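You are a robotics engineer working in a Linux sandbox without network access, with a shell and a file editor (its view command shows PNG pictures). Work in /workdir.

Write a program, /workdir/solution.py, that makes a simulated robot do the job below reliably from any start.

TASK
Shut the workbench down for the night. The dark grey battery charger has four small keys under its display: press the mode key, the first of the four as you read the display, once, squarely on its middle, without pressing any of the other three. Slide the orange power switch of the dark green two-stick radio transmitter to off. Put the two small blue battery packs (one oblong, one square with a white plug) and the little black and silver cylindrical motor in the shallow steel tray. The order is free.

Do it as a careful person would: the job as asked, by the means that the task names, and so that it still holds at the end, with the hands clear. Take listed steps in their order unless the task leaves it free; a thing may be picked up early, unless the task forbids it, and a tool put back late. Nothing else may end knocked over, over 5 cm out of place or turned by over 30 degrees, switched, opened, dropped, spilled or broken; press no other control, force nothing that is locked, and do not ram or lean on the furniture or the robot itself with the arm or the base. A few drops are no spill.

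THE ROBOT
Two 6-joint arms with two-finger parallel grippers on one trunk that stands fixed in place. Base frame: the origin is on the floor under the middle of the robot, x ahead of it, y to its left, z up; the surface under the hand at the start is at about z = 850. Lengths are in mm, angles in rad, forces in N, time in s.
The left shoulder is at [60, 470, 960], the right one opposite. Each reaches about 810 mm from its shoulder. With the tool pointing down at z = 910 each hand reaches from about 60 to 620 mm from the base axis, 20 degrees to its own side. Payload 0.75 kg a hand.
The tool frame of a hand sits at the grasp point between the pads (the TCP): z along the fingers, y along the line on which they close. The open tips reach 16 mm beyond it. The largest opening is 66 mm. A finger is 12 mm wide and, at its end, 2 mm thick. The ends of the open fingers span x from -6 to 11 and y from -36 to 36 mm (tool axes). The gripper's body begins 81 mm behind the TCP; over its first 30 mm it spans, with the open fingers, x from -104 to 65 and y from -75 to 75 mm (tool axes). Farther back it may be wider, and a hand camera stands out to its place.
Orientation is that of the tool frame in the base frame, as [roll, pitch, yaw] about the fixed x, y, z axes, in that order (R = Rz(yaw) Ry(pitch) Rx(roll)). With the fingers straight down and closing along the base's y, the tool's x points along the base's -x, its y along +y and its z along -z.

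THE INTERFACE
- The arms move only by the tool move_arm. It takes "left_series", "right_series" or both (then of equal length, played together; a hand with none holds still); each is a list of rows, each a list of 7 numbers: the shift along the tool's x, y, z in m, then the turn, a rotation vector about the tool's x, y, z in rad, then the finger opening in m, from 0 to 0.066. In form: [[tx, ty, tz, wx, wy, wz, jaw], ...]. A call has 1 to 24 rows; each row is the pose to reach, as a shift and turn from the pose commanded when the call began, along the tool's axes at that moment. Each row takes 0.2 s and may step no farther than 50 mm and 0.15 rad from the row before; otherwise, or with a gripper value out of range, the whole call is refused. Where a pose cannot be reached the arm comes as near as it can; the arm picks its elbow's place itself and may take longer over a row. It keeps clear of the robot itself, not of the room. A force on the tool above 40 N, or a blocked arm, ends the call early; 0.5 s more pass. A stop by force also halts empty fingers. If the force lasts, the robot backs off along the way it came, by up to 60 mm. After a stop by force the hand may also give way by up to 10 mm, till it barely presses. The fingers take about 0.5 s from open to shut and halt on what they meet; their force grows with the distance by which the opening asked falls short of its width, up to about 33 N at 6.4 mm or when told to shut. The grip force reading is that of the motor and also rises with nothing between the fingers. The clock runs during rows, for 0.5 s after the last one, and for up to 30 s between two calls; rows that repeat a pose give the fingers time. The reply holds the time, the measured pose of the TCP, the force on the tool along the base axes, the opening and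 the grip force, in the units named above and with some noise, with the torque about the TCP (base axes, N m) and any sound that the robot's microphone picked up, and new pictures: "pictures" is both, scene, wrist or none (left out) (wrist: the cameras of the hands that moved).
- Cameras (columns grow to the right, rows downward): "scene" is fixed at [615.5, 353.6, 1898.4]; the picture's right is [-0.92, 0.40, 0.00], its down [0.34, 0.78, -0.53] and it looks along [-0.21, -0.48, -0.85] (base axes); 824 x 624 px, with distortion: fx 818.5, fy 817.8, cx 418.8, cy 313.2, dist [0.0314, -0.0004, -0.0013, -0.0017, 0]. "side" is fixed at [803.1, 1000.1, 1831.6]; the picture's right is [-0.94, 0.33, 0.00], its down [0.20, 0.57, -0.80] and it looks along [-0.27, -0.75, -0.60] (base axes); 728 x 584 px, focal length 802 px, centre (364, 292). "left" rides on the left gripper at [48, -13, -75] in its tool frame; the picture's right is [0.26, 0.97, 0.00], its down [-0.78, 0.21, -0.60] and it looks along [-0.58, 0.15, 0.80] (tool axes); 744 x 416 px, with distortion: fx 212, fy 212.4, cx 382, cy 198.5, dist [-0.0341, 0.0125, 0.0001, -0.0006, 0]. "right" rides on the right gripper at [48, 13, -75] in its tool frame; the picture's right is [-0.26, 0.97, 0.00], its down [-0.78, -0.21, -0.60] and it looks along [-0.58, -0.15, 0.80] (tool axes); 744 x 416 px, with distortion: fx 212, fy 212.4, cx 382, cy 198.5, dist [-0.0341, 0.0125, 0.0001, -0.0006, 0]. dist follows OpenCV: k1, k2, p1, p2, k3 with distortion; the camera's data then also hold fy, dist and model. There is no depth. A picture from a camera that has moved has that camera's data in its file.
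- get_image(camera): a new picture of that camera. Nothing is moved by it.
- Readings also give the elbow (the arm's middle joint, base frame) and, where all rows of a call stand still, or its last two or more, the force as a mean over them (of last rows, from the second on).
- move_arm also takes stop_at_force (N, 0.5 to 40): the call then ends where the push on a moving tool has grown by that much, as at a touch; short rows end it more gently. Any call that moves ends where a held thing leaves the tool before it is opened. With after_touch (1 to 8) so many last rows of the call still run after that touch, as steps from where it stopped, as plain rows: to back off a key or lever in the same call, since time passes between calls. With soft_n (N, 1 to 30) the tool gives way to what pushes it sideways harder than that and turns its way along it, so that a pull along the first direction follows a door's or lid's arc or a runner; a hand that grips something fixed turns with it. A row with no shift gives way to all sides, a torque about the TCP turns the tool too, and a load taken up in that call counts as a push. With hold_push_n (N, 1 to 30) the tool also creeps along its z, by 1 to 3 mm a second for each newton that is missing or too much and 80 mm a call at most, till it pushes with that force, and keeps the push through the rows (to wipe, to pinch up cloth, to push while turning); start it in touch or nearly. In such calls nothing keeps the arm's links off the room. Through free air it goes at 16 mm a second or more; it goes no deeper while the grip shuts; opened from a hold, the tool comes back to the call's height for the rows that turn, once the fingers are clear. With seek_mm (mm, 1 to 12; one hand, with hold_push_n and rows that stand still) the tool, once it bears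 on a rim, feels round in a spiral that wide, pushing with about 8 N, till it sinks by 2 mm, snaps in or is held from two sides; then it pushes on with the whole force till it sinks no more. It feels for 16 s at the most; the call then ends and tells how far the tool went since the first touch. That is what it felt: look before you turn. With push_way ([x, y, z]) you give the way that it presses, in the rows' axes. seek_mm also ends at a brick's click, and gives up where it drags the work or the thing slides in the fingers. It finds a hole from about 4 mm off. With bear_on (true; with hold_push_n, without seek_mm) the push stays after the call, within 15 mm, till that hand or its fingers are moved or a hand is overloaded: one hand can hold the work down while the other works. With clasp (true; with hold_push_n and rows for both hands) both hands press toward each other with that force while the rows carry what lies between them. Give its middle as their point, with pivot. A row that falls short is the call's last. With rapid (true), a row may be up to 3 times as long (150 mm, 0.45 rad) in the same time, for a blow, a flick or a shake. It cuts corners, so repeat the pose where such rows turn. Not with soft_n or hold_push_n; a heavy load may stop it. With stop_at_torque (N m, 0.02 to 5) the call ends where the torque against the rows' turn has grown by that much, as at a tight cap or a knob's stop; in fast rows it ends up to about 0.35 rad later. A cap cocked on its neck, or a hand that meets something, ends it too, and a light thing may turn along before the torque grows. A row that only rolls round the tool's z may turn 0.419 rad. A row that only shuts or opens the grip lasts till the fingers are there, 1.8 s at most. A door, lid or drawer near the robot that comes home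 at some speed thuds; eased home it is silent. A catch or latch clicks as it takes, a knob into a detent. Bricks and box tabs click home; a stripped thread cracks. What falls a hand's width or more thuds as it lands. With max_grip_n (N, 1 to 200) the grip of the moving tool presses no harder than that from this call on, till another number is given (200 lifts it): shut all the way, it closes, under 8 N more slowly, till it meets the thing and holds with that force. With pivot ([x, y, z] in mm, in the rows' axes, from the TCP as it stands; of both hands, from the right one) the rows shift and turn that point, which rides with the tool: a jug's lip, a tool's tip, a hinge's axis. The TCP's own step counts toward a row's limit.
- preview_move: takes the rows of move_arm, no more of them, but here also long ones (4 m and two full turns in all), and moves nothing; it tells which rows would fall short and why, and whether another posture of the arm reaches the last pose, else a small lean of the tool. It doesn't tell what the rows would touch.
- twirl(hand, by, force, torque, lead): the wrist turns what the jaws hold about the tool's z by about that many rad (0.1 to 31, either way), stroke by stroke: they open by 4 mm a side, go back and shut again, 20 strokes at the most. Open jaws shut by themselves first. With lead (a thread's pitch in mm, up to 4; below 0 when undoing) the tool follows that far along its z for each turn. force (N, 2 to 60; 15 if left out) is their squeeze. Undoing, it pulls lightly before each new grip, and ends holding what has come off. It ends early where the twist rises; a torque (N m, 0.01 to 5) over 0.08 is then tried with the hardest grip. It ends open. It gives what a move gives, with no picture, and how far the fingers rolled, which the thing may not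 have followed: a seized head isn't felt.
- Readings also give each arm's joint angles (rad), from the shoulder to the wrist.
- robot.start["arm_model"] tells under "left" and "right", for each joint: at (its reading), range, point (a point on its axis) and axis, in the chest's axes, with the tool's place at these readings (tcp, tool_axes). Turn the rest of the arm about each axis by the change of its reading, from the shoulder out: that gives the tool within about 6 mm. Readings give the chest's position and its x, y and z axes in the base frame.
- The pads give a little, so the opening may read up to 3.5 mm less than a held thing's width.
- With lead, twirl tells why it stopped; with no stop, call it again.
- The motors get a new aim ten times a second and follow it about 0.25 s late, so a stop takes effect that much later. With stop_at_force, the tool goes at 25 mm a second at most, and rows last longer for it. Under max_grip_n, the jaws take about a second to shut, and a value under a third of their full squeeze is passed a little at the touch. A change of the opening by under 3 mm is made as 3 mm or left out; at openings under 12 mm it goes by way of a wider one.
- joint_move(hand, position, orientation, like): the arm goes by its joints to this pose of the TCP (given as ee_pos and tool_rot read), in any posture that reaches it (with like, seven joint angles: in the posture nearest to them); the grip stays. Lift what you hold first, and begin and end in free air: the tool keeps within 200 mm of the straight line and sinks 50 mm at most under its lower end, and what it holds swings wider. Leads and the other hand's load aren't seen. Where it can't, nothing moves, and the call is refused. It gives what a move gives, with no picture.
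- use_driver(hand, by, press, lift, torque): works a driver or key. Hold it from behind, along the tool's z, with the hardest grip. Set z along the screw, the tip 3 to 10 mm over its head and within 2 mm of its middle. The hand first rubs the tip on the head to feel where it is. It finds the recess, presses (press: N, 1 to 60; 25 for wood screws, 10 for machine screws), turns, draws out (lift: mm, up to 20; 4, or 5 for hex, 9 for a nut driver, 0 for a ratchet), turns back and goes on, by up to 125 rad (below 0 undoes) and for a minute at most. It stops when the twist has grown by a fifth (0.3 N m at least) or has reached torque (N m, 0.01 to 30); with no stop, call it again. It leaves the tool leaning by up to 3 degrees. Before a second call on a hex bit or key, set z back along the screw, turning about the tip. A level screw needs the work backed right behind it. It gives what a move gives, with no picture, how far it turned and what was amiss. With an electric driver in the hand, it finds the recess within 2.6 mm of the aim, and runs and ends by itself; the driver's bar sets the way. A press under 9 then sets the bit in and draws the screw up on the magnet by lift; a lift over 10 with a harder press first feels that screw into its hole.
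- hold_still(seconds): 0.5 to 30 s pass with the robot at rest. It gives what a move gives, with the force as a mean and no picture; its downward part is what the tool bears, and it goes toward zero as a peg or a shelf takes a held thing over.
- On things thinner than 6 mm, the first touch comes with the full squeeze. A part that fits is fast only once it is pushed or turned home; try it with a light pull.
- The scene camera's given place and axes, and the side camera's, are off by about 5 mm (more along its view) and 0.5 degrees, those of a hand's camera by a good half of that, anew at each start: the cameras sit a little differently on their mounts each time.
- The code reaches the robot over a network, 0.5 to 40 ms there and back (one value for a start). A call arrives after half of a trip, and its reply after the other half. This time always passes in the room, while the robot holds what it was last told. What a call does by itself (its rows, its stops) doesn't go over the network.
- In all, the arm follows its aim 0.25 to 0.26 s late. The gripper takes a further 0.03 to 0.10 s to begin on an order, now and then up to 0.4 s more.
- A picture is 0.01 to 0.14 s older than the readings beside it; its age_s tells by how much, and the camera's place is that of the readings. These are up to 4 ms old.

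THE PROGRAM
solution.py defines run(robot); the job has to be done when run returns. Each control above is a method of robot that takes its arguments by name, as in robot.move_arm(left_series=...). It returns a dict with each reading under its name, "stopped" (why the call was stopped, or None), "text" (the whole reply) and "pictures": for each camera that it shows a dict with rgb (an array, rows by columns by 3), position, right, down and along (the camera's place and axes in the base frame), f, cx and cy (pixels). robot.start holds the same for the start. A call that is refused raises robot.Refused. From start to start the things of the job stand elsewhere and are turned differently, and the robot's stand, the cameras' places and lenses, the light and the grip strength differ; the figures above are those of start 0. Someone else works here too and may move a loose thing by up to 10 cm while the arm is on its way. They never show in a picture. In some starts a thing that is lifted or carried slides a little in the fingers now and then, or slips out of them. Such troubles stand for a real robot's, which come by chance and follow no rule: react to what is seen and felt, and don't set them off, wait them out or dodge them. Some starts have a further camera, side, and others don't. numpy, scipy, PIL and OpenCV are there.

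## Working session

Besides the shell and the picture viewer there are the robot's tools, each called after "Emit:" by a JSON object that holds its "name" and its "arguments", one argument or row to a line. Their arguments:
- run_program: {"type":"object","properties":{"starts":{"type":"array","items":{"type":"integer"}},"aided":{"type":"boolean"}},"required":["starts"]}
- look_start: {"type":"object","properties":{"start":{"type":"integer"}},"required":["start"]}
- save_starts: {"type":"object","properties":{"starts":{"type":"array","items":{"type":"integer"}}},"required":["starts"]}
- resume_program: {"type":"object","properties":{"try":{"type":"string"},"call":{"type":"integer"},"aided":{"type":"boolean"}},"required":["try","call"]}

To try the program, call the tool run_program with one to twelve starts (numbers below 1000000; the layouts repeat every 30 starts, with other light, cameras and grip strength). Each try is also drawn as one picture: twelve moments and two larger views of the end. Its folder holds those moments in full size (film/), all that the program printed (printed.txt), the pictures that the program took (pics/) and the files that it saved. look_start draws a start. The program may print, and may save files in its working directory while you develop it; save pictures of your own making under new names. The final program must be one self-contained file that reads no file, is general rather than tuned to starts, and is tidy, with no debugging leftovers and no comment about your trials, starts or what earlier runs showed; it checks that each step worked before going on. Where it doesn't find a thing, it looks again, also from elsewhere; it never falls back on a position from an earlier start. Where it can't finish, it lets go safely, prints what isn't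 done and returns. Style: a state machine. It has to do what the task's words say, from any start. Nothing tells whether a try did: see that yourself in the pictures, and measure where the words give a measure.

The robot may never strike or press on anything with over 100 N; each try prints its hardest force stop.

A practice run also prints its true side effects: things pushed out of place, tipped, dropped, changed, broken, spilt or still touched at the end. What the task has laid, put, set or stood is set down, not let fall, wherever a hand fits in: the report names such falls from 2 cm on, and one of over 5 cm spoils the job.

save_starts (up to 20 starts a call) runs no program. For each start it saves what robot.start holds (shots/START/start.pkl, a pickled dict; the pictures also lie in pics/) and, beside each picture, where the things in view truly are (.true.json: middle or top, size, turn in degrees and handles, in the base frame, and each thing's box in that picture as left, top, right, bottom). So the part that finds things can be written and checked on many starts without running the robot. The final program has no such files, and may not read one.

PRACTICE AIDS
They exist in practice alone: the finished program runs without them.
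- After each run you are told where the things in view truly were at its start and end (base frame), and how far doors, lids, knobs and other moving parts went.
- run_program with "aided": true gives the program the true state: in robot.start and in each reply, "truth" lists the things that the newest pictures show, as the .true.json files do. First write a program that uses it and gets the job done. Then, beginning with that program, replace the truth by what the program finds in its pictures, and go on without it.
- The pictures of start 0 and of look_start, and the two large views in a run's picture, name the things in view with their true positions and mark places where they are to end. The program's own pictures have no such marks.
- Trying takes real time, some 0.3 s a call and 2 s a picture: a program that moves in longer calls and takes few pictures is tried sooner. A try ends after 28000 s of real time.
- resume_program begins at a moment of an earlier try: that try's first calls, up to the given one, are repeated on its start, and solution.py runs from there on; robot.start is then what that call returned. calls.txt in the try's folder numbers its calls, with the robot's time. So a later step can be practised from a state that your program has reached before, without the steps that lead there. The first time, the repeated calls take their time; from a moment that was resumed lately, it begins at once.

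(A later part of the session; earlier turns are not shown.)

View /workdir/dev/out/z.png

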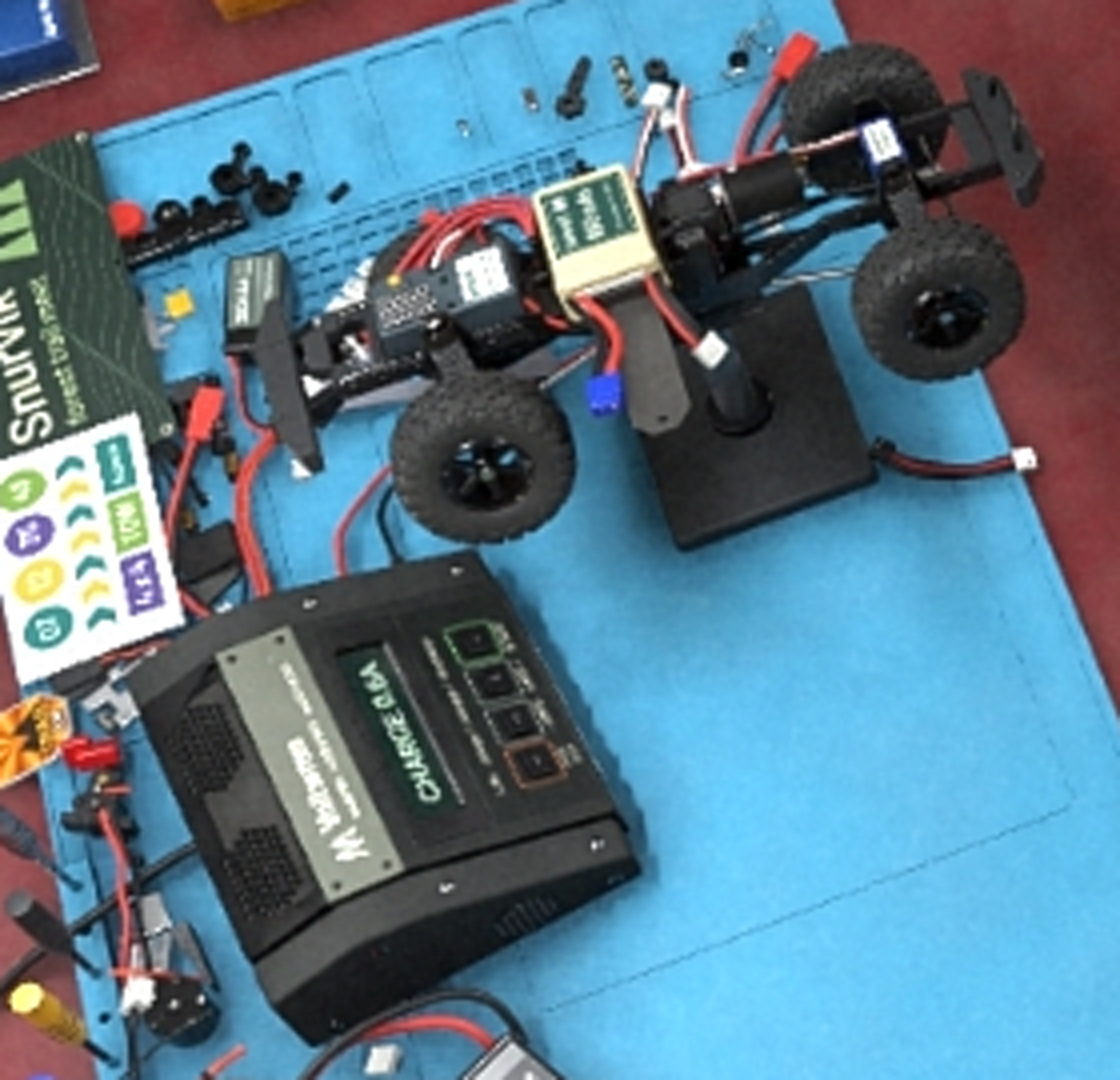

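```bash
cd /workdir; cat > dev/summ3.py <<'E'
import pickle, json, numpy as np, glob, sys
seen=set()
for i in range(40):
    T={}
    for f in glob.glob(f'shots/{i}/pics/*.true.json'):
        for t in json.load(open(f))['things']:
            if 'centre' in t: T[t['name']]=t
    for n,t in T.items():
        if n not in seen:
            seen.add(n); t=dict(t); t.pop('box',None); print(i,t, 'key',T['charger mode key']['centre'],'sw',T['radio power switch']['centre'])
E
python3 dev/summ3.py
python3 - <<'E'
import cv2, numpy as np
def g(i,x0,y0,x1,y1):
    a=cv2.imread(f'/workdir/shots/{i}/pics/000_scene.png')[y0:y1,x0:x1]
    a=(255*(a/255.)**0.55).astype(np.uint8)
    return cv2.resize(a,(int(a.shape[1]*800/a.shape[0]),800),interpolation=cv2.INTER_CUBIC)
c=np.hstack([g(10,360,0,680,270),g(2,500,0,824,430),g(25,120,0,370,250)])
cv2.imwrite('/workdir/dev/out/z.png',c)
E
```

```text
0 {'name': 'charger mode key', 'centre': [759.0, -212.0, 883.0], 'handles': [[758.0, -212.0, 885.0]], 'moves': 'slides', 'axis': [0.43, 0.06, -0.9], 'now': -0.0, 'shut_open': [0.0, 1.0]} key [759.0, -212.0, 883.0] sw [406.0, 71.0, 892.0]
0 {'name': 'radio power switch', 'centre': [406.0, 71.0, 892.0], 'handles': [[406.0, 71.0, 894.0]], 'moves': 'slides', 'axis': [1.0, 0.0, 0.0], 'now': 10.0, 'shut_open': [0.0, 10.0]} key [759.0, -212.0, 883.0] sw [406.0, 71.0, 892.0]
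0 {'name': 'flat battery pack', 'centre': [332.0, -319.0, 856.0], 'size': [30.0, 31.0, 13.0], 'yaw': 83.0, 'tilt': 0, 'foot_top_z': [850.0, 863.0]} key [759.0, -212.0, 883.0] sw [406.0, 71.0, 892.0]
0 {'name': 'small battery pack', 'centre': [398.0, -51.0, 855.0], 'size': [38.0, 23.0, 10.0], 'yaw': -146.0, 'tilt': 0, 'foot_top_z': [850.0, 860.0]} key [759.0, -212.0, 883.0] sw [406.0, 71.0, 892.0]
0 {'name': 'brushless motor', 'centre': [403.0, -307.0, 858.0], 'size': [16.0, 21.0, 15.0], 'yaw': 85.0, 'tilt': 1, 'foot_top_z': [850.0, 865.0]} key [759.0, -212.0, 883.0] sw [406.0, 71.0, 892.0]
0 {'name': 'charger minus key', 'centre': [761.0, -230.0, 883.0], 'handles': [[760.0, -230.0, 885.0]], 'moves': 'slides', 'axis': [0.43, 0.06, -0.9], 'now': -0.0, 'shut_open': [0.0, 1.0]} key [759.0, -212.0, 883.0] sw [406.0, 71.0, 892.0]
0 {'name': 'charger plus key', 'centre': [764.0, -248.0, 883.0], 'handles': [[763.0, -248.0, 885.0]], 'moves': 'slides', 'axis': [0.43, 0.06, -0.9], 'now': -0.0, 'shut_open': [0.0, 1.0]} key [759.0, -212.0, 883.0] sw [406.0, 71.0, 892.0]
0 {'name': 'charger start key', 'centre': [766.0, -265.0, 883.0], 'handles': [[766.0, -266.0, 885.0]], 'moves': 'slides', 'axis': [0.43, 0.06, -0.9], 'now': -0.0, 'shut_open': [0.0, 1.0]} key [759.0, -212.0, 883.0] sw [406.0, 71.0, 892.0]
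0 {'name': 'steering tie rod', 'centre': [566.0, -332.0, 957.0], 'moves': 'turns', 'axis': [0.0, -0.26, 0.97], 'pivot': [566.0, -368.0, 948.0], 'now': -0.0, 'shut_open': [0.0, 30.0]} key [759.0, -212.0, 883.0] sw [406.0, 71.0, 892.0]
0 {'name': 'front right wheel', 'centre': [581.0, -280.0, 966.0], 'moves': 'turns', 'axis': [0.0, -0.97, -0.26], 'pivot': [581.0, -280.0, 966.0], 'now': -0.0, 'shut_open': [0.0, 360.0]} key [759.0, -212.0, 883.0] sw [406.0, 71.0, 892.0]
0 {'name': 'steel parts tray', 'centre': [420.0, -159.0, 860.0], 'size': [130.0, 85.0, 20.0], 'yaw': -90.0, 'tilt': 0, 'foot_top_z': [850.0, 870.0]} key [759.0, -212.0, 883.0] sw [406.0, 71.0, 892.0]
0 {'name': 'front left wheel', 'centre': [581.0, -382.0, 938.0], 'moves': 'turns', 'axis': [0.0, -0.97, -0.26], 'pivot': [581.0, -382.0, 938.0], 'now': -0.0, 'shut_open': [0.0, 360.0]} key [759.0, -212.0, 883.0] sw [406.0, 71.0, 892.0]
0 {'name': 'pickup body shell', 'centre': [689.0, 455.0, 888.0], 'size': [104.0, 250.0, 77.0], 'yaw': -90.0, 'tilt': 0, 'foot_top_z': [850.0, 927.0]} key [759.0, -212.0, 883.0] sw [406.0, 71.0, 892.0]
0 {'name': 'cream pack balance plug', 'centre': [656.0, -276.0, 988.0], 'size': [4.0, 9.0, 8.0], 'yaw': -35.0, 'tilt': 44, 'foot_top_z': [983.0, 993.0]} key [759.0, -212.0, 883.0] sw [406.0, 71.0, 892.0]
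0 {'name': 'balance wire', 'centre': [660.0, -293.0, 996.0], 'corners': [[663.0, -309.0, 996.0], [656.0, -279.0, 990.0], [656.0, -279.0, 990.0], [663.0, -309.0, 996.0]], 'top_z': 998.0} key [759.0, -212.0, 883.0] sw [406.0, 71.0, 892.0]
1 {'name': 'throttle stick', 'centre': [487.0, 176.0, 913.0], 'handles': [[487.0, 176.0, 916.0]], 'moves': 'turns', 'axis': [0.0, 1.0, 0.0], 'pivot': [487.0, 176.0, 880.0], 'now': -0.0, 'shut_open': [0.0, 25.0]} key [758.0, -312.0, 883.0] sw [459.0, 130.0, 892.0]
2 {'name': 'right steering knuckle', 'centre': [581.0, -341.0, 963.0], 'moves': 'turns', 'axis': [0.0, -0.26, 0.97], 'pivot': [581.0, -341.0, 963.0], 'now': 0.0, 'shut_open': [0.0, 28.0]} key [758.0, -262.0, 883.0] sw [406.0, 2.0, 892.0]
2 {'name': 'left steering knuckle', 'centre': [581.0, -422.0, 941.0], 'moves': 'turns', 'axis': [0.0, -0.26, 0.97], 'pivot': [581.0, -422.0, 941.0], 'now': 0.0, 'shut_open': [0.0, 28.0]} key [758.0, -262.0, 883.0] sw [406.0, 2.0, 892.0]
3 {'name': 'steering stick', 'centre': [504.0, 134.0, 913.0], 'handles': [[504.0, 134.0, 916.0]], 'moves': 'turns', 'axis': [1.0, 0.0, 0.0], 'pivot': [504.0, 134.0, 880.0], 'now': 0.0, 'shut_open': [0.0, 25.0]} key [759.0, -262.0, 883.0] sw [476.0, 180.0, 892.0]
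3 {'name': 'radio transmitter', 'centre': [504.0, 180.0, 869.0], 'size': [176.0, 191.0, 38.0], 'yaw': -90.0, 'tilt': 0, 'foot_top_z': [850.0, 888.0]} key [759.0, -262.0, 883.0] sw [476.0, 180.0, 892.0]
3 {'name': 'charge lead socket', 'centre': [594.0, -534.0, 857.0], 'size': [6.0, 10.0, 20.0], 'yaw': 49.0, 'tilt': 90, 'foot_top_z': [855.0, 860.0]} key [759.0, -262.0, 883.0] sw [476.0, 180.0, 892.0]
3 {'name': 'motor lead', 'centre': [593.0, -487.0, 856.0], 'size': [56.0, 70.0, 6.0], 'yaw': -90.0, 'tilt': 0, 'foot_top_z': [852.0, 859.0]} key [759.0, -262.0, 883.0] sw [476.0, 180.0, 892.0]
6 {'name': 'battery strap', 'centre': [675.0, -368.0, 1003.0], 'handles': [[675.0, -341.0, 1010.0]], 'moves': 'turns', 'axis': [-1.0, 0.0, 0.0], 'pivot': [675.0, -402.0, 1000.0], 'now': 180.0, 'shut_open': [0.0, 180.0]} key [759.0, -312.0, 883.0] sw [443.0, 130.0, 892.0]
9 {'name': 'cleaning brush', 'centre': [580.0, 246.0, 867.0], 'size': [95.0, 36.0, 34.0], 'yaw': -10.0, 'tilt': 0, 'foot_top_z': [850.0, 884.0]} key [759.0, -212.0, 883.0] sw [406.0, 176.0, 892.0]
25 {'name': 'bald tyre', 'centre': [550.0, -900.0, 861.0], 'corners': [[577.0, -900.0, 859.0], [550.0, -873.0, 863.0], [523.0, -900.0, 859.0], [550.0, -927.0, 859.0]], 'top_z': 872.0} key [759.0, -212.0, 883.0] sw [406.0, 287.0, 892.0]
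37 {'name': 'light kit lead', 'centre': [593.0, -335.0, 859.0], 'size': [29.0, 57.0, 7.0], 'yaw': -90.0, 'tilt': 8, 'foot_top_z': [852.0, 867.0]} key [759.0, -262.0, 883.0] sw [406.0, 81.0, 892.0]
```

View /workdir/dev/out/z.png

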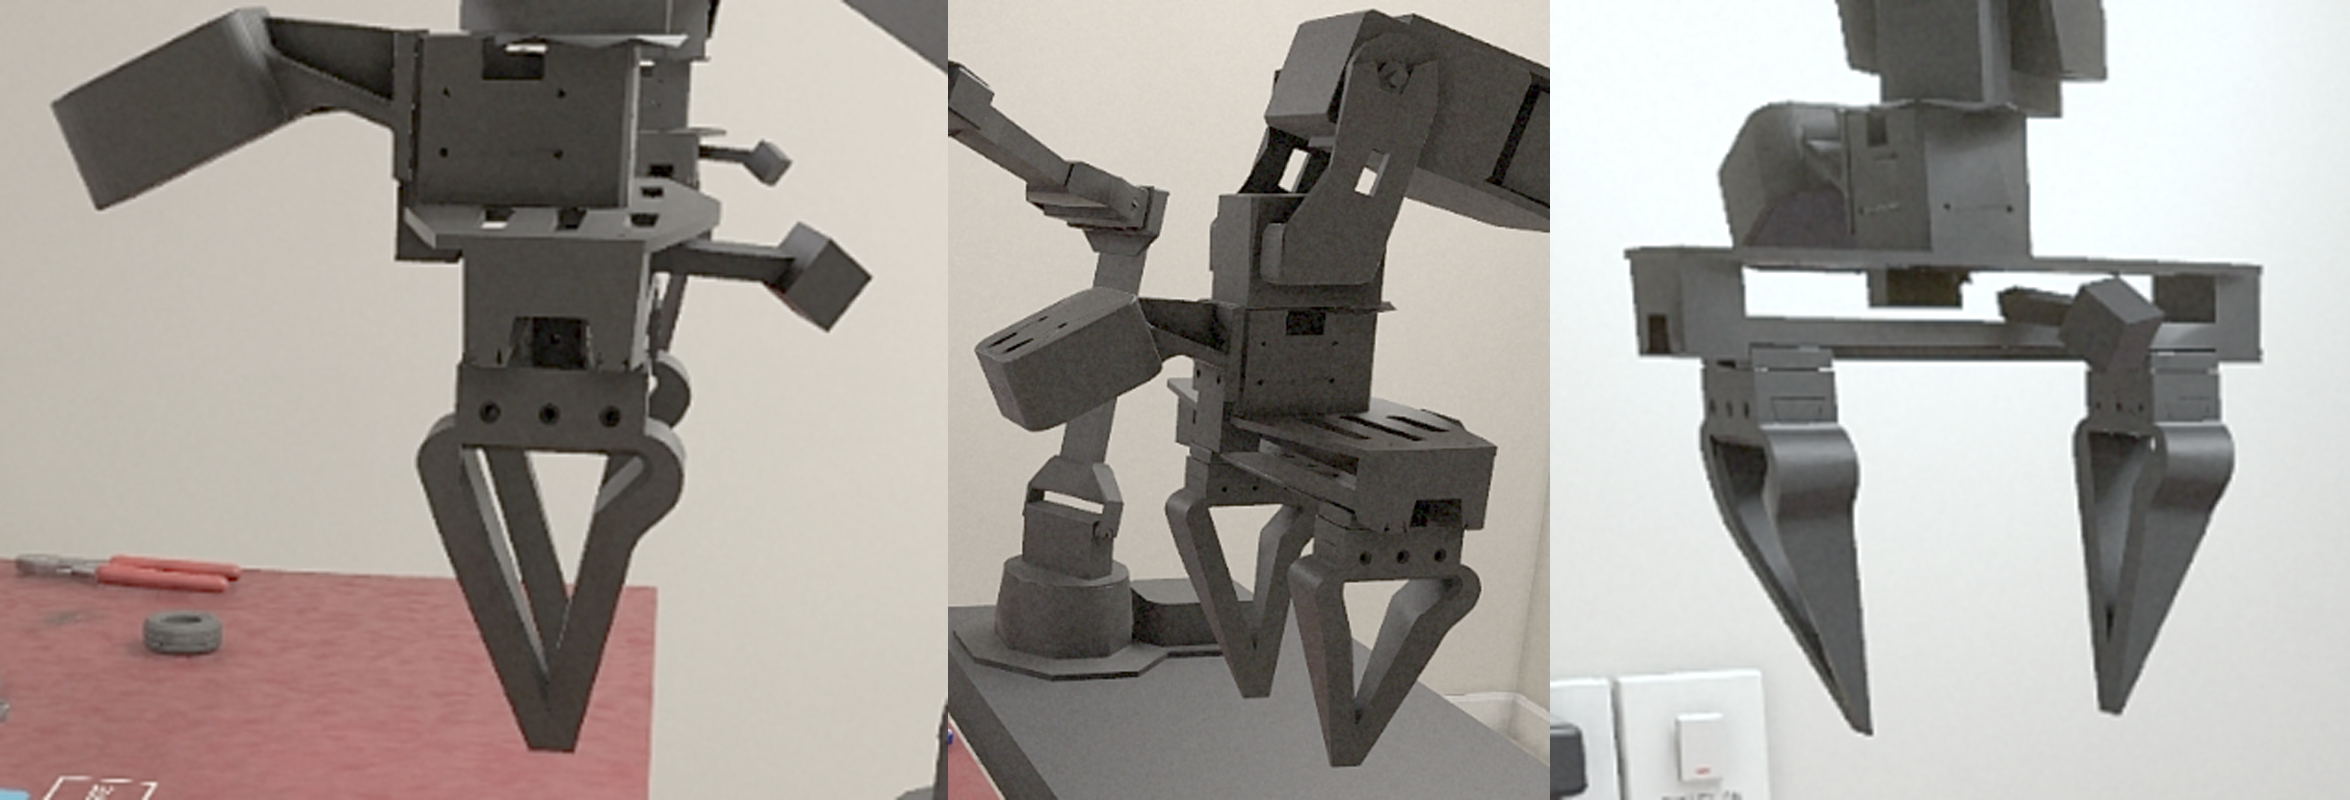

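```bash
cd /workdir; cat > dev/lib.py <<'E'
import numpy as np, cv2, pickle, json, glob
from scipy.spatial.transform import Rotation as Rot
from scipy.optimize import least_squares
class Cam:
    def __init__(s,p,dR=None,dt=None):
        s.rgb=p.get('rgb')
        s.c=np.array(p['position'],float)
        R=np.array([p['right'],p['down'],p['along']],float).T
        u,_,vt=np.linalg.svd(R); s.R=u@vt
        s.f=np.array([p['f'],p.get('fy',p['f'])]); s.pp=np.array([p['cx'],p['cy']],float)
        s.d=np.array(p.get('dist',np.zeros(5)),float)
        s.K=np.array([[s.f[0],0,s.pp[0]],[0,s.f[1],s.pp[1]],[0,0,1]])
    def moved(s,w,t=(0,0,0)):
        import copy
        o=copy.copy(s); o.R=Rot.from_rotvec(w).as_matrix()@s.R; o.c=s.c+np.array(t); return o
    def proj(s,X):
        X=np.asarray(X,float); q=(X-s.c)@s.R
        x=q[...,0]/q[...,2]; y=q[...,1]/q[...,2]; r2=x*x+y*y
        k1,k2,p1,p2,k3=s.d; g=1+r2*(k1+r2*(k2+r2*k3))
        return np.stack([x*g+2*p1*x*y+p2*(r2+2*x*x),y*g+p1*(r2+2*y*y)+2*p2*x*y],-1)*s.f+s.pp
    def ray(s,uv):
        uv=np.asarray(uv,float); n=cv2.undistortPointsIter(uv.reshape(-1,1,2),s.K,s.d,None,None,(3,30,1e-8)).reshape(-1,2)
        d=np.c_[n,np.ones(len(n))]@s.R.T; d/=np.linalg.norm(d,axis=1,keepdims=True)
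        return d.reshape(uv.shape[:-1]+(3,))
    def onz(s,uv,z):
        d=s.ray(uv); return s.c+d*((z-s.c[2])/d[...,2])[...,None]
def load(i): return pickle.load(open(f'/workdir/shots/{i}/start.pkl','rb'))
def truth(i,cam=None):
    T={}
    for f in glob.glob(f'/workdir/shots/{i}/pics/*{cam or ""}.true.json'):
        for t in json.load(open(f))['things']:
            if 'centre' in t: T[t['name']]=t
    return T
E
cat > dev/camerr.py <<'E'
from lib import *
np.set_printoptions(precision=1,suppress=True,linewidth=150)
for i in range(40):
    s=load(i)
    for c in ['right','left']:
        T=truth(i,c); cam=Cam(s['pictures'][c])
        X=[];U=[]
        for n,t in T.items():
            b=t.get('box')
            if b and max(b[2]-b[0],b[3]-b[1])<45 and min(b)>0 and b[2]<743 and b[3]<415:
                X.append(t['centre']);U.append([(b[0]+b[2])/2,(b[1]+b[3])/2])
        if len(X)<4: continue
        X=np.array(X);U=np.array(U)
        r=least_squares(lambda p:np.r_[(cam.moved(p[:3],p[3:]).proj(X)-U).ravel(),p[3:]/8],np.zeros(6))
        print(i,c,len(X),'rot',np.degrees(r.x[:3]),'t',r.x[3:],'rms %.2f'%np.sqrt(np.mean(r.fun[:-3]**2)), np.array(s[c+'_ee_pos']))
E
cd dev; python3 camerr.py
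```

```text
0 right 7 rot [-1.2  0.9 -0.7] t [1.7 0.9 3.6] rms 0.75 [ 304.5 -287.4 1121.9]
2 right 5 rot [-1.2 -2.2 -0.5] t [ 4.9  4.8 -3.4] rms 0.77 [ 301.1 -339.9 1186.8]
3 left 7 rot [-5.1 -8.8 -2.8] t [-22.7  21.5 -15.9] rms 7.09 [ 259.6  130.  1120.3]
4 right 7 rot [2.4 1.2 1.4] t [ 0.2 -1.8  0.9] rms 1.52 [ 269.8 -320.  1193.8]
5 right 5 rot [ 0.8 -2.4  0.5] t [-15.4   4.6  -6.1] rms 4.29 [ 284.  -211.8 1120.8]
5 left 8 rot [-0.6  0.1  0.7] t [-4.1 -9.1  7.9] rms 4.98 [ 283.2   64.8 1119.3]
6 right 8 rot [ 2.  -2.4  4.7] t [ -2.4 -16.1  -5.4] rms 2.90 [ 287.7 -207.  1121.4]
6 left 5 rot [0.7 0.2 1. ] t [-8.5 -5.9  8.8] rms 1.02 [ 276.9   87.8 1120. ]
7 right 6 rot [ 0.5 -0.1 -2.1] t [ 2.8 -1.9 -1.2] rms 1.83 [ 292.1 -200.6 1121.2]
8 right 6 rot [-0.8 -3.7 -5.8] t [ 1.6  9.5 -4.7] rms 2.05 [ 292.9 -199.  1120.8]
8 left 6 rot [ 4.2  0.2 -2.4] t [-3.   0.5  3. ] rms 0.97 [ 294.4   29.7 1119.9]
9 left 6 rot [-0.3  3.3 -3. ] t [ 7.8  8.9 12.3] rms 1.21 [ 277.9   85.4 1120. ]
10 left 6 rot [-1.  -5.  -3.3] t [-27.6   6.2 -10.8] rms 7.72 [ 264.7  119.9 1142. ]
11 left 6 rot [ 1.  -1.3 -0.4] t [4.4 0.7 2.2] rms 1.33 [ 274.8   93.6 1119.7]
12 left 7 rot [ 2.7 -5.1 -3.8] t [-28.4  -5.6  -7.2] rms 5.51 [ 278.8   81.7 1119.8]
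13 left 7 rot [ 2.2 -0.8 -2.3] t [4.5 2.1 2.4] rms 1.11 [ 275.7   90.9 1119.6]
14 left 7 rot [ 1.5  3.  -0.9] t [9.8 4.9 8.1] rms 1.48 [ 278.3   82.2 1119.1]
15 right 5 rot [-1.3  0.4 -2.5] t [3.7 3.9 8.9] rms 4.32 [ 282.6 -213.6 1121.2]
15 left 5 rot [ 0.6  1.8 -0.6] t [-6.3  2.8  6.2] rms 1.07 [ 285.4   53.9 1118.8]
16 left 9 rot [ 2.8 -1.1  0.8] t [ 0.4 -4.4  2.6] rms 0.72 [ 275.7   91.3 1119.5]
17 left 7 rot [ 1.5 -1.9  0.6] t [-2.3 -7.5 -3.2] rms 1.31 [ 277.9   85.1 1119.7]
18 left 7 rot [1.  6.8 1.1] t [43.1  8.7 25. ] rms 11.20 [ 285.3   53.2 1119.5]
19 left 7 rot [ 0.7 -1.9 -3. ] t [ 5.9 -2.3  0.6] rms 1.07 [ 287.5   42.3 1118.9]
20 left 7 rot [ 1.5 -1.9  0.6] t [-3.1 -4.4  2.7] rms 0.99 [ 269.4  108.5 1146.7]
21 left 6 rot [-5.9 -0.7 -1.6] t [-10.3  31.1  13.8] rms 3.48 [ 260.6  128.4 1120.2]
22 right 7 rot [2.2 4.2 3.8] t [ 9.8 -2.7 10.4] rms 3.33 [ 280.3 -217.4 1165.8]
22 left 6 rot [ 1.9  0.6 -1.3] t [ 6.8 -1.7  6.3] rms 1.43 [ 286.4   48.5 1118.7]
23 right 4 rot [-2.8 -2.2 -2.3] t [ 0.4  3.3 -2.3] rms 0.63 [ 322.6 -266.1 1121.1]
23 left 6 rot [ 0.8  1.3 -5.5] t [ 5.8 -0.8  7.8] rms 1.20 [ 282.7   69.7 1119. ]
24 right 7 rot [ 1.5 -1.7  1.1] t [-5.2 -4.5  4.4] rms 1.44 [ 285.6 -210.2 1140.8]
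24 left 6 rot [ 0.7 -2.8  0.2] t [-20.4   7.   -7.5] rms 1.94 [ 287.4   43.7 1119.2]
25 left 4 rot [-1.5 -2.8 -4.1] t [-6.5  2.4  0. ] rms 1.34 [ 295.9  195.4 1121. ]
26 right 8 rot [-0.2  0.8  0.1] t [-1.5 -2.   4.5] rms 0.74 [ 363.2 -361.5 1121.2]
27 left 6 rot [-0.4 -1.7 -0.4] t [ 3.7 -2.1  0.8] rms 1.17 [ 285.5   55.1 1119.7]
28 left 7 rot [-1.4  1.5 -1.1] t [ 7.1 -1.9  7.9] rms 1.10 [ 279.8   79.  1140.5]
29 right 7 rot [ 0.7 -1.1  0.6] t [ 2.4 -2.1 -0.9] rms 1.27 [ 289.4 -204.8 1121. ]
30 right 8 rot [-0.   0.1 -0.3] t [  2.7 -15.3  -3. ] rms 1.43 [ 287.2 -206.6 1120.7]
30 left 6 rot [-0.7 -1.8 -3.6] t [ -1.  -16.4   1.6] rms 1.19 [ 285.9   51.5 1118.7]
31 left 7 rot [-3.  -2.   1.4] t [-31.1 -12.9  -6.6] rms 4.73 [ 285.9   50.6 1122. ]
32 right 8 rot [-1.4 -2.6  0.2] t [ 0.2  1.8 -6.9] rms 0.90 [ 364.  -328.3 1121.6]
33 left 7 rot [-4.6 -9.7 -1.8] t [-25.1  17.5 -22.5] rms 5.76 [ 261.3  126.4 1120.4]
34 right 8 rot [2.5 0.4 0.2] t [-1.2  0.7  0.2] rms 0.75 [ 327.6 -426.2 1121.5]
35 right 5 rot [ 0.5 -2.9  0. ] t [-15.4   7.9 -11.8] rms 4.78 [ 285.1 -210.5 1120.7]
35 left 7 rot [-1.6 -3.4  0. ] t [-27.2  -3.9  -5.9] rms 5.31 [ 286.2   50.3 1119. ]
36 left 7 rot [2.7 2.6 4.8] t [ 16.5 -26.6   5.9] rms 8.37 [ 279.    81.1 1119.4]
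37 right 9 rot [-0.1 -0.4 -2.2] t [-0.8  3.4 -1.9] rms 0.43 [ 303.  -289.1 1122.2]
38 right 6 rot [-0.6 -3.4 -5.9] t [0.1 8.5 4.7] rms 1.96 [ 300.  -188.8 1120.4]
38 left 6 rot [ 2.9 -2.2 -3.1] t [-16.7   9.8  -1.8] rms 1.03 [ 287.9   43.8 1119.5]
39 left 6 rot [ 0.2  4.2 -3.1] t [11.7  8.1 16.3] rms 2.43 [ 284.4   59.  1119.6]
```

```bash
cd /workdir; cat > dev/base.py <<'E'
import numpy as np, cv2, pickle, time
from scipy.spatial.transform import Rotation as Rot
np.set_printoptions(precision=1,suppress=True,linewidth=160)
def rotv(w): return Rot.from_rotvec(w).as_matrix()
def tool_axes(yaw,tilt=0,roll=0):
    return rotv([0,0,yaw])@rotv([0,-tilt,0])@np.diag([-1.,1,-1])@rotv([0,0,roll])
class Link:
    def __init__(s,robot):
        s.robot=robot; s.last=robot.start; s.log=[('start',{},robot.start)]
        s.jaw={'left':0.066,'right':0.066}
    def call(s,name,**kw):
        r=getattr(s.robot,name)(**kw); s.log.append((name,kw,r))
        if 'left_ee_pos' in r or 'right_ee_pos' in r: s.last={**s.last,**r}
        return r
    def pose(s,h):
        return np.array(s.last[h+'_ee_pos']),Rot.from_euler('xyz',s.last[h+'_tool_rot']).as_matrix()
    def go(s,h,p,R=None,jaw=None,step=40,hold=1,pictures='none',**kw):
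        p0,R0=s.pose(h)
        if R is None: R=R0
        if jaw is not None: s.jaw[h]=jaw/1000
        d=R0.T@(np.array(p)-p0); w=Rot.from_matrix(R0.T@R).as_rotvec()
        n=int(max(1,np.ceil(np.linalg.norm(d)/step),np.ceil(np.linalg.norm(w)/0.14)))
        if n+hold>24:
            s.go(h,p0+R0@d/2,R0@rotv(w/2),step=step,hold=0)
            return s.go(h,p,R,step=step,hold=hold,pictures=pictures,**kw)
        rows=[[*(d*min(1,k/n)/1000),*(w*min(1,k/n)),s.jaw[h]] for k in range(1,n+1+hold)]
        rows=[[float(x) for x in r] for r in rows]
        if pictures!='none': kw['pictures']=pictures
        r=s.call('move_arm',**{h+'_series':rows},**kw)
        p1,R1=s.pose(h)
        print('go',h,np.array(p),'err',p1-p,np.degrees(Rot.from_matrix(R1@R.T).as_rotvec()),'F',s.last[h+'_contact_force'],r['stopped'],'q',s.last[h+'_joint angles'])
        return r
    def save(s): pickle.dump(s.log,open('log.pkl','wb'))
E
cat > dev/ex1.py <<'E'
def run(robot):
    L=Link(robot); D=np.radians
    try:
        r=L.go('left',[300,470,1150],tool_axes(0)); print(r['text']); print([k for k in r])
        for p,y,t,ro in [([350,-250,1100],0,0,0),([350,-250,1000],0,0,0),([350,-150,1000],0,0,0),([450,-150,1000],0,10,0),([450,-150,1000],45,10,0),
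                      ([400,-200,1000],90,0,0),([400,-200,1000],135,0,0),([400,-200,1000],0,0,0),([400,-200,1000],-60,0,0),([400,-200,1000],-120,0,0),([350,-200,1050],0,0,0),
                      ([400,0,1000],45,20,0),([400,50,1000],45,25,0),([400,-50,1050],45,25,-90),([400,-50,1050],45,25,-160),([450,-100,1100],20,25,-160),
                      ([600,-150,1080],10,40,-160),([680,-170,1020],0,45,-160),([680,-170,1020],0,45,-160)]:
            r=L.go('right',p,tool_axes(D(y),D(t),D(ro)),pictures='wrist')
        r=L.call('get_image',camera='scene'); print(r['text'],[k for k in r])
        L.call('get_image',camera='side')
        for j in (44,22,0):
            r=L.go('right',L.pose('right')[0],jaw=j,hold=4,pictures='wrist')
        print(r['text'])
    finally:
        L.save()
E
cat dev/base.py dev/ex1.py > solution.py
```

```text
(no output)
```

Emit:
{"name": "run_program", "arguments": {
  "starts": [0],
  "aided": true
}}

```text
start 0: the program ran to its end; ended at 44 s after 25 calls; force stops 1, the hardest at 40 N; side effects: none; picture: runs/003_start0/film.png
truly, at the start (base frame, mm): charger mode key middle [759.0, -212.0, 883.0], slid to -0.0 (shut 0.0, open 1.0); radio power switch middle [406.0, 71.0, 892.0], slid to 10.0 (shut 0.0, open 10.0); flat battery pack middle [332.0, -319.0, 856.0], turned 83.0 degrees; steel parts tray top [420.0, -159.0, 852.0], turned -90.0 degrees; small battery pack middle [398.0, -51.0, 855.0], turned -146.0 degrees; brushless motor middle [403.0, -307.0, 858.0], turned 85.0 degrees; charger minus key middle [761.0, -230.0, 883.0], slid to -0.0 (shut 0.0, open 1.0); charger plus key middle [764.0, -248.0, 883.0], slid to -0.0 (shut 0.0, open 1.0); charger start key middle [766.0, -265.0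, 883.0], slid to -0.0 (shut 0.0, open 1.0); steering tie rod middle [566.0, -332.0, 957.0], turned to -0.0 degrees (shut 0.0, open 30.0); front right wheel middle [581.0, -280.0, 966.0], turned to -0.0 degrees (shut 0.0, open 360.0); steel parts tray middle [420.0, -159.0, 860.0], turned -90.0 degrees; front left wheel middle [581.0, -382.0, 938.0], turned to -0.0 degrees (shut 0.0, open 360.0); pickup body shell middle [689.0, 455.0, 888.0], turned -90.0 degrees; cream pack balance plug middle [656.0, -276.0, 988.0], turned -35.0 degrees; balance wire middle [660.0, -293.0, 996.0]
truly, at the end (base frame, mm): charger mode key middle [759.0, -212.0, 883.0], slid to -0.0 (shut 0.0, open 1.0); radio power switch middle [406.0, 71.0, 892.0], slid to 10.0 (shut 0.0, open 10.0); flat battery pack middle [332.0, -319.0, 856.0], turned 83.0 degrees; steel parts tray top [420.0, -159.0, 852.0], turned -90.0 degrees; small battery pack middle [398.0, -51.0, 855.0], turned -146.0 degrees; brushless motor middle [403.0, -307.0, 858.0], turned 85.0 degrees; charger minus key middle [761.0, -230.0, 883.0], slid to -0.0 (shut 0.0, open 1.0); charger plus key middle [764.0, -248.0, 883.0], slid to -0.0 (shut 0.0, open 1.0); charger start key middle [766.0, -265.0, 883.0], slid to -0.0 (shut 0.0, open 1.0); cream pack plug middle [690.0, -258.0, 1009.0], turned 96.0 degrees; battery strap middle [675.0, -268.0, 1003.0], turned to 180.0 degrees (shut 0.0, open 180.0); cream pack balance plug middle [656.0, -276.0, 988.0], turned -35.0 degrees; pack wire middle [685.0, -285.0, 1002.0]; pack wire middle [689.0, -285.0, 1003.0]; balance wire middle [661.0, -289.0, 995.0]; balance wire middle [664.0, -291.0, 996.0]
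truly, parts that move: charger mode key slides from 0 (shut) to 1 (open) mm: -0 at the start, -0 to -0 on the way, -0 at the end; radio power switch slides from 0 (shut) to 10 (open) mm: 10 at the start, 10 to 10 on the way, 10 at the end; charger minus key slides from 0 (shut) to 1 (open) mm: -0 at the start, -0 to -0 on the way, -0 at the end; charger plus key slides from 0 (shut) to 1 (open) mm: -0 at the start, -0 to -0 on the way, -0 at the end; charger start key slides from 0 (shut) to 1 (open) mm: -0 at the start, -0 to -0 on the way, -0 at the end; steering tie rod turns from 0 (shut) to 30 (open) degrees: -0 at the start, -0 to -0 on the way, -0 at the end; front right wheel turns from 0 (shut) to 360 (open) degrees: -0 at the start, -0 to -0 on the way, -0 at the end; front left wheel turns from 0 (shut) to 360 (open) degrees: -0 at the start, -0 to -0 on the way, -0 at the end
 -15. ] [-1.4  0.7  0.1] F [14.3, 19.6, 5.9] None q [0.918, 0.382, 0.0, 1.182, -0.065, 1.171, -1.429]
go right [ 400  -50 1050] err [ 0.2 -0.5 -2.2] [-0.1 -0.  -0.1] F [6.3, 10.2, -2.2] None q [0.909, 0.34, 0.0, 1.21, -0.058, 1.159, -2.658]
go right [ 450 -100 1100] err [-5.2 -4.7 16.1] [ 1.9 -0.7  0.5] F [-14.8, -15.0, -13.6] None q [0.827, 0.344, 0.0, 0.983, -0.183, 1.393, -2.323]
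go right [ 600 -150 1080] err [-0.7 -1.5  1.4] [-0.2  0.4  0.1] F [-20.5, -12.4, -8.0] None q [0.621, 0.583, 0.0, 0.794, -0.309, 1.143, -2.309]
go right [ 680 -170 1020] err [ 2.4  2.5 -2.2] [ 0.4 -0.   0.1] F [-26.8, -17.4, -6.8] None q [0.56, 0.918, 0.0, 0.438, -0.426, 1.117, -2.176]
go right [ 680 -170 1020] err [  1.8   0.1 -17.6] [-0.8  1.2 -0.3] F [23.9, 16.3, 6.0] None q [0.56, 0.927, 0.0, 0.464, -0.436, 1.115, -2.171]
taken ['stopped', 'text', 'taken', 'truth', 'pictures']
go right [ 681.8 -169.9 1002.4] err [ 0.5 -0.1 -6.1] [-0.5  0.2  0.1] F [27.7, 17.5, 4.3] None q [0.56, 0.927, 0.0, 0.482, -0.443, 1.103, -2.168]
go right [ 682.3 -170.   996.3] err [-0.2 -0.7  2.6] [ 0.1 -0.1 -0.1] F [-9.2, -6.6, -7.9] None q [0.56, 0.925, 0.0, 0.478, -0.443, 1.107, -2.168]
go right [ 682.1 -170.7  998.9] err [ 0.3  0.2 -7.5] [-0.2  0.3  0.1] F [-8.3, -4.0, -4.0] stopped in row 3 (right hand): the force on the tool passed its limit at 40 N (the readings are from after the stop); the commanded pose is now the measured one q [0.559, 0.925, 0.0, 0.499, -0.445, 1.093, -2.161]
t: 43.8
left_ee_pos: [300.4, 469.5, 1149.9]
left_tool_rot: [-3.14, -0.002, 3.14]
left_contact_force: [2.2, 0.1, 4.6]
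left_mean force: [2.71, 0.33, 0.95]
left_ft_torque: [0.03, 0.43, 0.03]
left_opening: 65.9
left_grip_force: 0.0
left_joint angles: [0.0, -0.347, 0.0, 1.623, 0.002, 1.869, -0.002]
left_elbow: [13.9, 470.1, 1261.9]
right_ee_pos: [682.4, -170.5, 991.4]
right_tool_rot: [-2.857, -0.712, -0.45]
right_contact_force: [-8.3, -4.0, -4.0]
right_mean force: [17.06, 11.18, 0.93]
right_ft_torque: [0.09, -0.31, 0.17]
right_opening: 0.0
right_grip_force: 0.1
right_joint angles: [0.559, 0.925, 0.0, 0.499, -0.445, 1.093, -2.161]
right_elbow: [293.0, -324.0, 1093.0]
right joints allow a turn about the tool's z of: [5.236, -0.873]
chest position: [0.1, 0.1, 960.0]
chest axes: [[1.0, 0.0, 0.0], [0.0, 1.0, 0.0], [0.0, 0.0, 1.0]]
stops so far: 1, the hardest at 40 N
stopped in row 3 (right hand): the force on the tool passed its limit at 40 N (the readings are from after the stop); the commanded pose is now the measured one
```

```bash
cd /workdir; ls runs/003_start0 runs/003_start0/pics | head -80 | tr '\n' ' '; cat runs/003_start0/printed.txt | head -45; cat runs/003_start0/calls.txt | cut -c1-200 | head -8
```

```text
runs/003_start0: calls.txt film film.png log.pkl pics printed.txt solution.py  runs/003_start0/pics: 000_left.json 000_left.png 000_right.json 000_right.png 000_scene.json 000_scene.png 000_side.json 000_side.png 002_right.json 002_right.png 003_right.json 003_right.png 004_right.json 004_right.png 006_right.json 006_right.png 007_right.json 007_right.png 008_right.json 008_right.png 010_right.json 010_right.png 011_right.json 011_right.png 013_right.json 013_right.png 014_right.json 014_right.png 015_right.json 015_right.png 017_right.json 017_right.png 018_right.json 018_right.png 019_right.json 019_right.png 021_right.json 021_right.png 022_right.json 022_right.png 023_right.json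 023_right.png 025_right.json 025_right.png 026_right.json 026_right.png 027_scene.json 027_scene.png 028_side.json 028_side.png 029_right.json 029_right.png 030_right.json 030_right.png 031_right.json 031_right.png go left [ 300  470 1150] err [ 3.6  0.  -0.5] [-0.   0.1 -0. ] F [11.5, 0.2, 7.6] None q [0.0, -0.339, 0.0, 1.616, 0.0, 1.866, -0.002]
t: 1.4
left_ee_pos: [303.6, 470.0, 1149.5]
left_tool_rot: [3.142, -0.002, -3.142]
left_contact_force: [11.5, 0.2, 7.6]
left_ft_torque: [0.09, -0.47, 0.0]
left_opening: 65.9
left_grip_force: 0.1
left_joint angles: [0.0, -0.339, 0.0, 1.616, 0.0, 1.866, -0.002]
left_elbow: [17.0, 470.0, 1263.0]
right_ee_pos: [304.5, -287.5, 1121.9]
right_tool_rot: [-3.138, -0.007, 3.142]
right_contact_force: [1.8, 2.4, 3.1]
right_ft_torque: [-0.22, 0.21, -0.03]
right_opening: 65.9
right_grip_force: 0.0
right_joint angles: [0.641, -0.157, 0.0, 1.541, 0.002, 1.766, 0.639]
right_elbow: [68.9, -462.9, 1265.9]
left joints allow a turn about the tool's z of: [2.967, -2.967]
chest position: [0.1, 0.1, 960.0]
chest axes: [[1.0, 0.0, 0.0], [0.0, 1.0, 0.0], [0.0, 0.0, 1.0]]
['stopped', 'text', 't', 'left_ee_pos', 'left_tool_rot', 'left_contact_force', 'left_ft_torque', 'left_opening', 'left_grip_force', 'left_joint angles', 'left_elbow', 'right_ee_pos', 'right_tool_rot', 'right_contact_force', 'right_ft_torque', 'right_opening', 'right_grip_force', 'right_joint angles', 'right_elbow', "left joints allow a turn about the tool's z of", 'chest position', 'chest axes', 'truth', 'pictures']
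go right [ 350 -250 1100] err [-2.1 -2.4  1. ] [-0.2  0.4  0. ] F [-11.9, -10.1, -7.6] None q [0.646, 0.019, 0.0, 1.41, 0.002, 1.719, 0.646]
go right [ 350 -250 1000] err [3.2 1.4 2.8] [ 0.7 -0.9 -0.1] F [2.6, 0.2, 6.5] None q [0.646, 0.03, 0.0, 1.728, 0.0, 1.365, 0.646]
go right [ 350 -150 1000] err [-0.6  0.2 -6.5] [-0.4  0.3  0.1] F [-11.2, -13.9, -6.5] None q [0.836, 0.265, 0.0, 1.442, 0.0, 1.443, 0.833]
go right [ 450 -150 1000] err [-4.7  1.7 -0.2] [-0.2  0.6 -0.1] F [-15.3, -12.9, -4.9] None q [0.742, 0.426, 0.0, 1.183, -0.115, 1.415, 0.754]
go right [ 450 -150 1000] err [ 5.   1.2 -8.1] [-0.9  0.2  0. ] F [5.9, 5.1, 1.6] None q [0.679, 0.426, 0.0, 1.21, 0.009, 1.347, -0.11]
go right [ 400 -200 1000] err [ 2.   2.  -3.1] [ 0.3  0.4 -0. ] F [14.0, 11.1, 0.8] None q [0.668, 0.278, 0.0, 1.412, 0.009, 1.454, -0.904]
go right [ 400 -200 1000] err [-0.2 -2.2  0.1] [-0.1 -0.   0.1] F [10.6, 9.1, -0.1] None q [0.668, 0.26, 0.0, 1.426, -0.003, 1.457, -1.689]
go right [ 400 -200 1000] err [-1.  -1.9  1. ] [-0.1 -0.   0. ] F [0.8, -0.2, -6.2] None q [0.67, 0.258, 0.0, 1.426, 0.0, 1.459, 0.668]
go right [ 400 -200 1000] err [-1.3 -0.5  3.3] [ 0.1 -0.2  0.1] F [0.9, 0.3, -2.3] None q [0.672, 0.258, 0.0, 1.419, 0.0, 1.463, 1.717]
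go right [ 400 -200 1000] err [-0.2  0.8  3.7] [ 0.4 -0.3  0.3] F [-7.1, -5.6, -5.9] None q [0.672, 0.258, 0.0, 1.417, 0.002, 1.456, 2.761]
go right [ 350 -200 1050] err [ 4.7  2.1 -5.5] [-0.1  0.1 -0.9] F [13.4, 11.8, 2.5] None q [0.745, 0.143, 0.0, 1.442, 0.0, 1.56, 0.761]
go right [ 400    0 1000] err [-5.7 -5.9 11.4] [-0.1 -0.5  0.1] F [-12.9, -20.2, -5.6] None q [0.97, 0.534, 0.0, 1.0, -0.072, 1.262, 0.19]
go right [ 400   50 1000] err [ 0.   1.8 -1. ] [ 0.2 -0.1  0.3] F [-14.8, -26.3, -7.7] None q [1.025, 0.716, 0.0, 0.747, -0.103, 1.251, 0.244]
go right [ 400  -50 1050] err [  1.2   6.4 -15. ] [-1.4  0.7  0.1] F [14.3, 19.6, 5.9] None q [0.918, 0.382, 0.0, 1.182, -0.065, 1.171, -1.429]
go right [ 400  -50 1050] err [ 0.2 -0.5 -2.2] [-0.1 -0.  -0.1] F [6.3, 10.2, -2.2] None q [0.909, 0.34, 0.0, 1.21, -0.058, 1.159, -2.658]
go right [ 450 -100 1100] err [-5.2 -4.7 16.1] [ 1.9 -0.7  0.5] F [-14.8, -15.0, -13.6] None q [0.827, 0.344, 0.0, 0.983, -0.183, 1.393, -2.323]
go right [ 600 -150 1080] err [-0.7 -1.5  1.4] [-0.2  0.4  0.1] F [-20.5, -12.4, -8.0] None q [0.621, 0.583, 0.0, 0.794, -0.309, 1.143, -2.309]
go right [ 680 -170 1020] err [ 2.4  2.5 -2.2] [ 0.4 -0.   0.1] F [-26.8, -17.4, -6.8] None q [0.56, 0.918, 0.0, 0.438, -0.426, 1.117, -2.176]
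go right [ 680 -170 1020] err [  1.8   0.1 -17.6] [-0.8  1.2 -0.3] F [23.9, 16.3, 6.0] None q [0.56, 0.927, 0.0, 0.464, -0.436, 1.115, -2.171]
taken ['stopped', 'text', 'taken', 'truth', 'pictures']
go right [ 681.8 -169.9 1002.4] err [ 0.5 -0.1 -6.1] [-0.5  0.2  0.1] F [27.7, 17.5, 4.3] None q [0.56, 0.927, 0.0, 0.482, -0.443, 1.103, -2.168]
go right [ 682.3 -170.   996.3] err [-0.2 -0.7  2.6] [ 0.1 -0.1 -0.1] F [-9.2, -6.6, -7.9] None q [0.56, 0.925, 0.0, 0.478, -0.443, 1.107, -2.168]
go right [ 682.1 -170.7  998.9] err [ 0.3  0.2 -7.5] [-0.2  0.3  0.1] F [-8.3, -4.0, -4.0] stopped in row 3 (right hand): the force on the tool passed its limit at 40 N (the readings are from after the stop); the commanded pose is now the measured one q [0.559, 0.925, 0.0, 0.499, -0.445, 1.093, -2.161]
1 1.4 s move_arm
2 2.5 s move_arm
3 3.8 s move_arm
4 5.1 s move_arm
5 6.5 s move_arm
6 8.4 s move_arm
7 10.3 s move_arm
8 12.2 s move_arm
```

View /workdir/runs/003_start0/film.png

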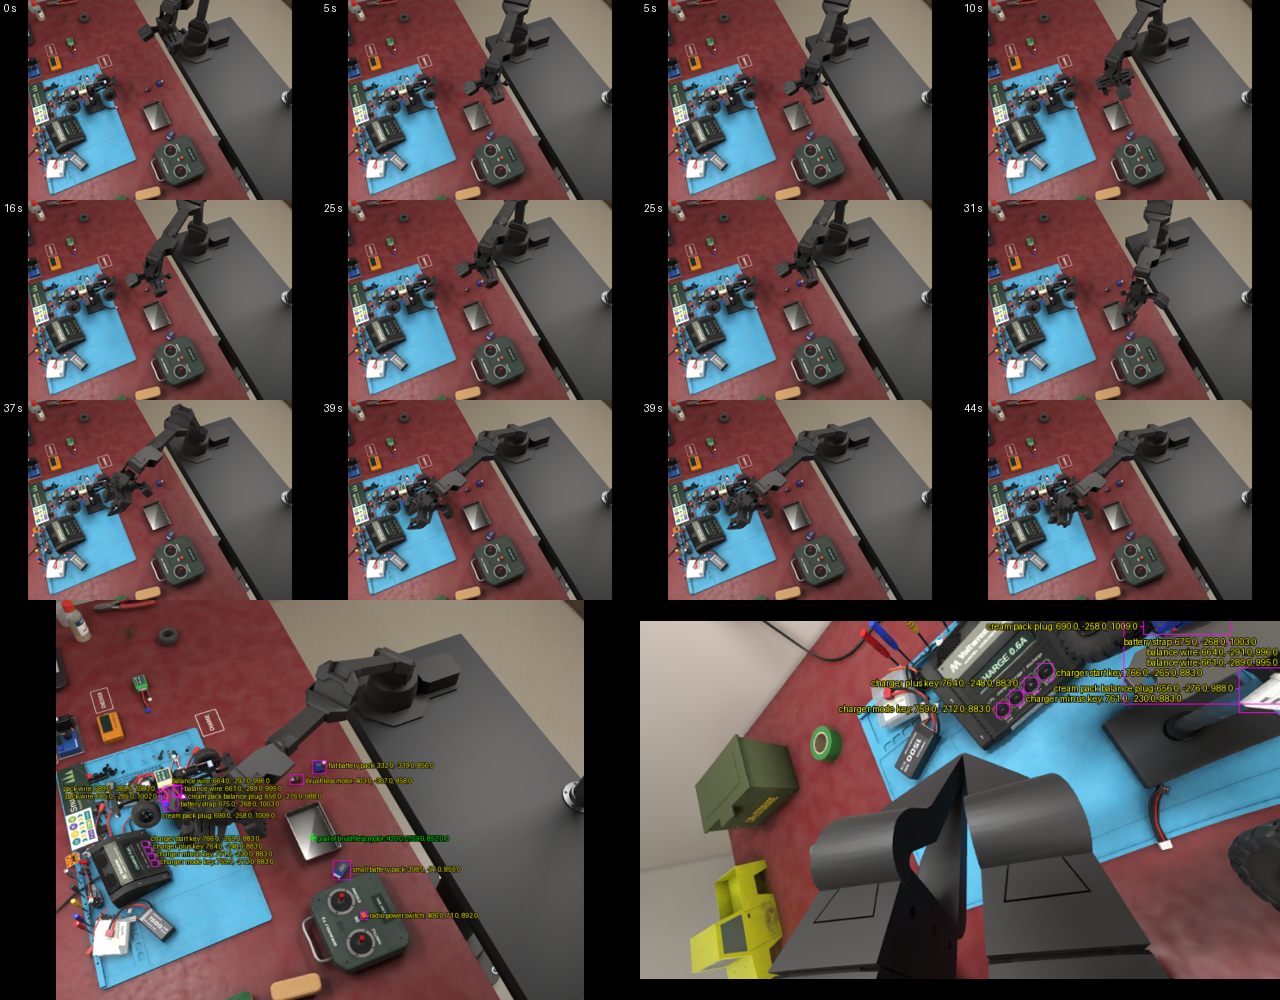

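```bash
cd /workdir; cat > dev/sheet.py <<'E'
import sys,cv2,numpy as np,glob,os
# usage: sheet.py cols scale files...
cols=int(sys.argv[1]); sc=float(sys.argv[2]); ims=[]
for f in sys.argv[3:]:
    a=cv2.imread(f); a=cv2.resize(a,None,fx=sc,fy=sc,interpolation=cv2.INTER_AREA if sc<1 else cv2.INTER_CUBIC)
    cv2.putText(a,'/'.join(f.split('/')[-3::2]) if 'pics' in f else os.path.basename(f),(5,15),0,0.5,(0,255,255),1); ims.append(a)
H=max(a.shape[0] for a in ims);W=max(a.shape[1] for a in ims)
ims=[np.pad(a,((0,H-a.shape[0]),(0,W-a.shape[1]),(0,0))) for a in ims]
while len(ims)%cols: ims.append(ims[0]*0)
cv2.imwrite('/workdir/dev/out/z.png',np.vstack([np.hstack(ims[i:i+cols]) for i in range(0,len(ims),cols)]))
E
cd runs/003_start0/pics; python3 /workdir/dev/sheet.py 3 0.9 003_right.png 006_right.png 008_right.png 017_right.png 018_right.png 021_right.png 023_right.png 026_right.png 030_right.png
```

```text
(no output)
```

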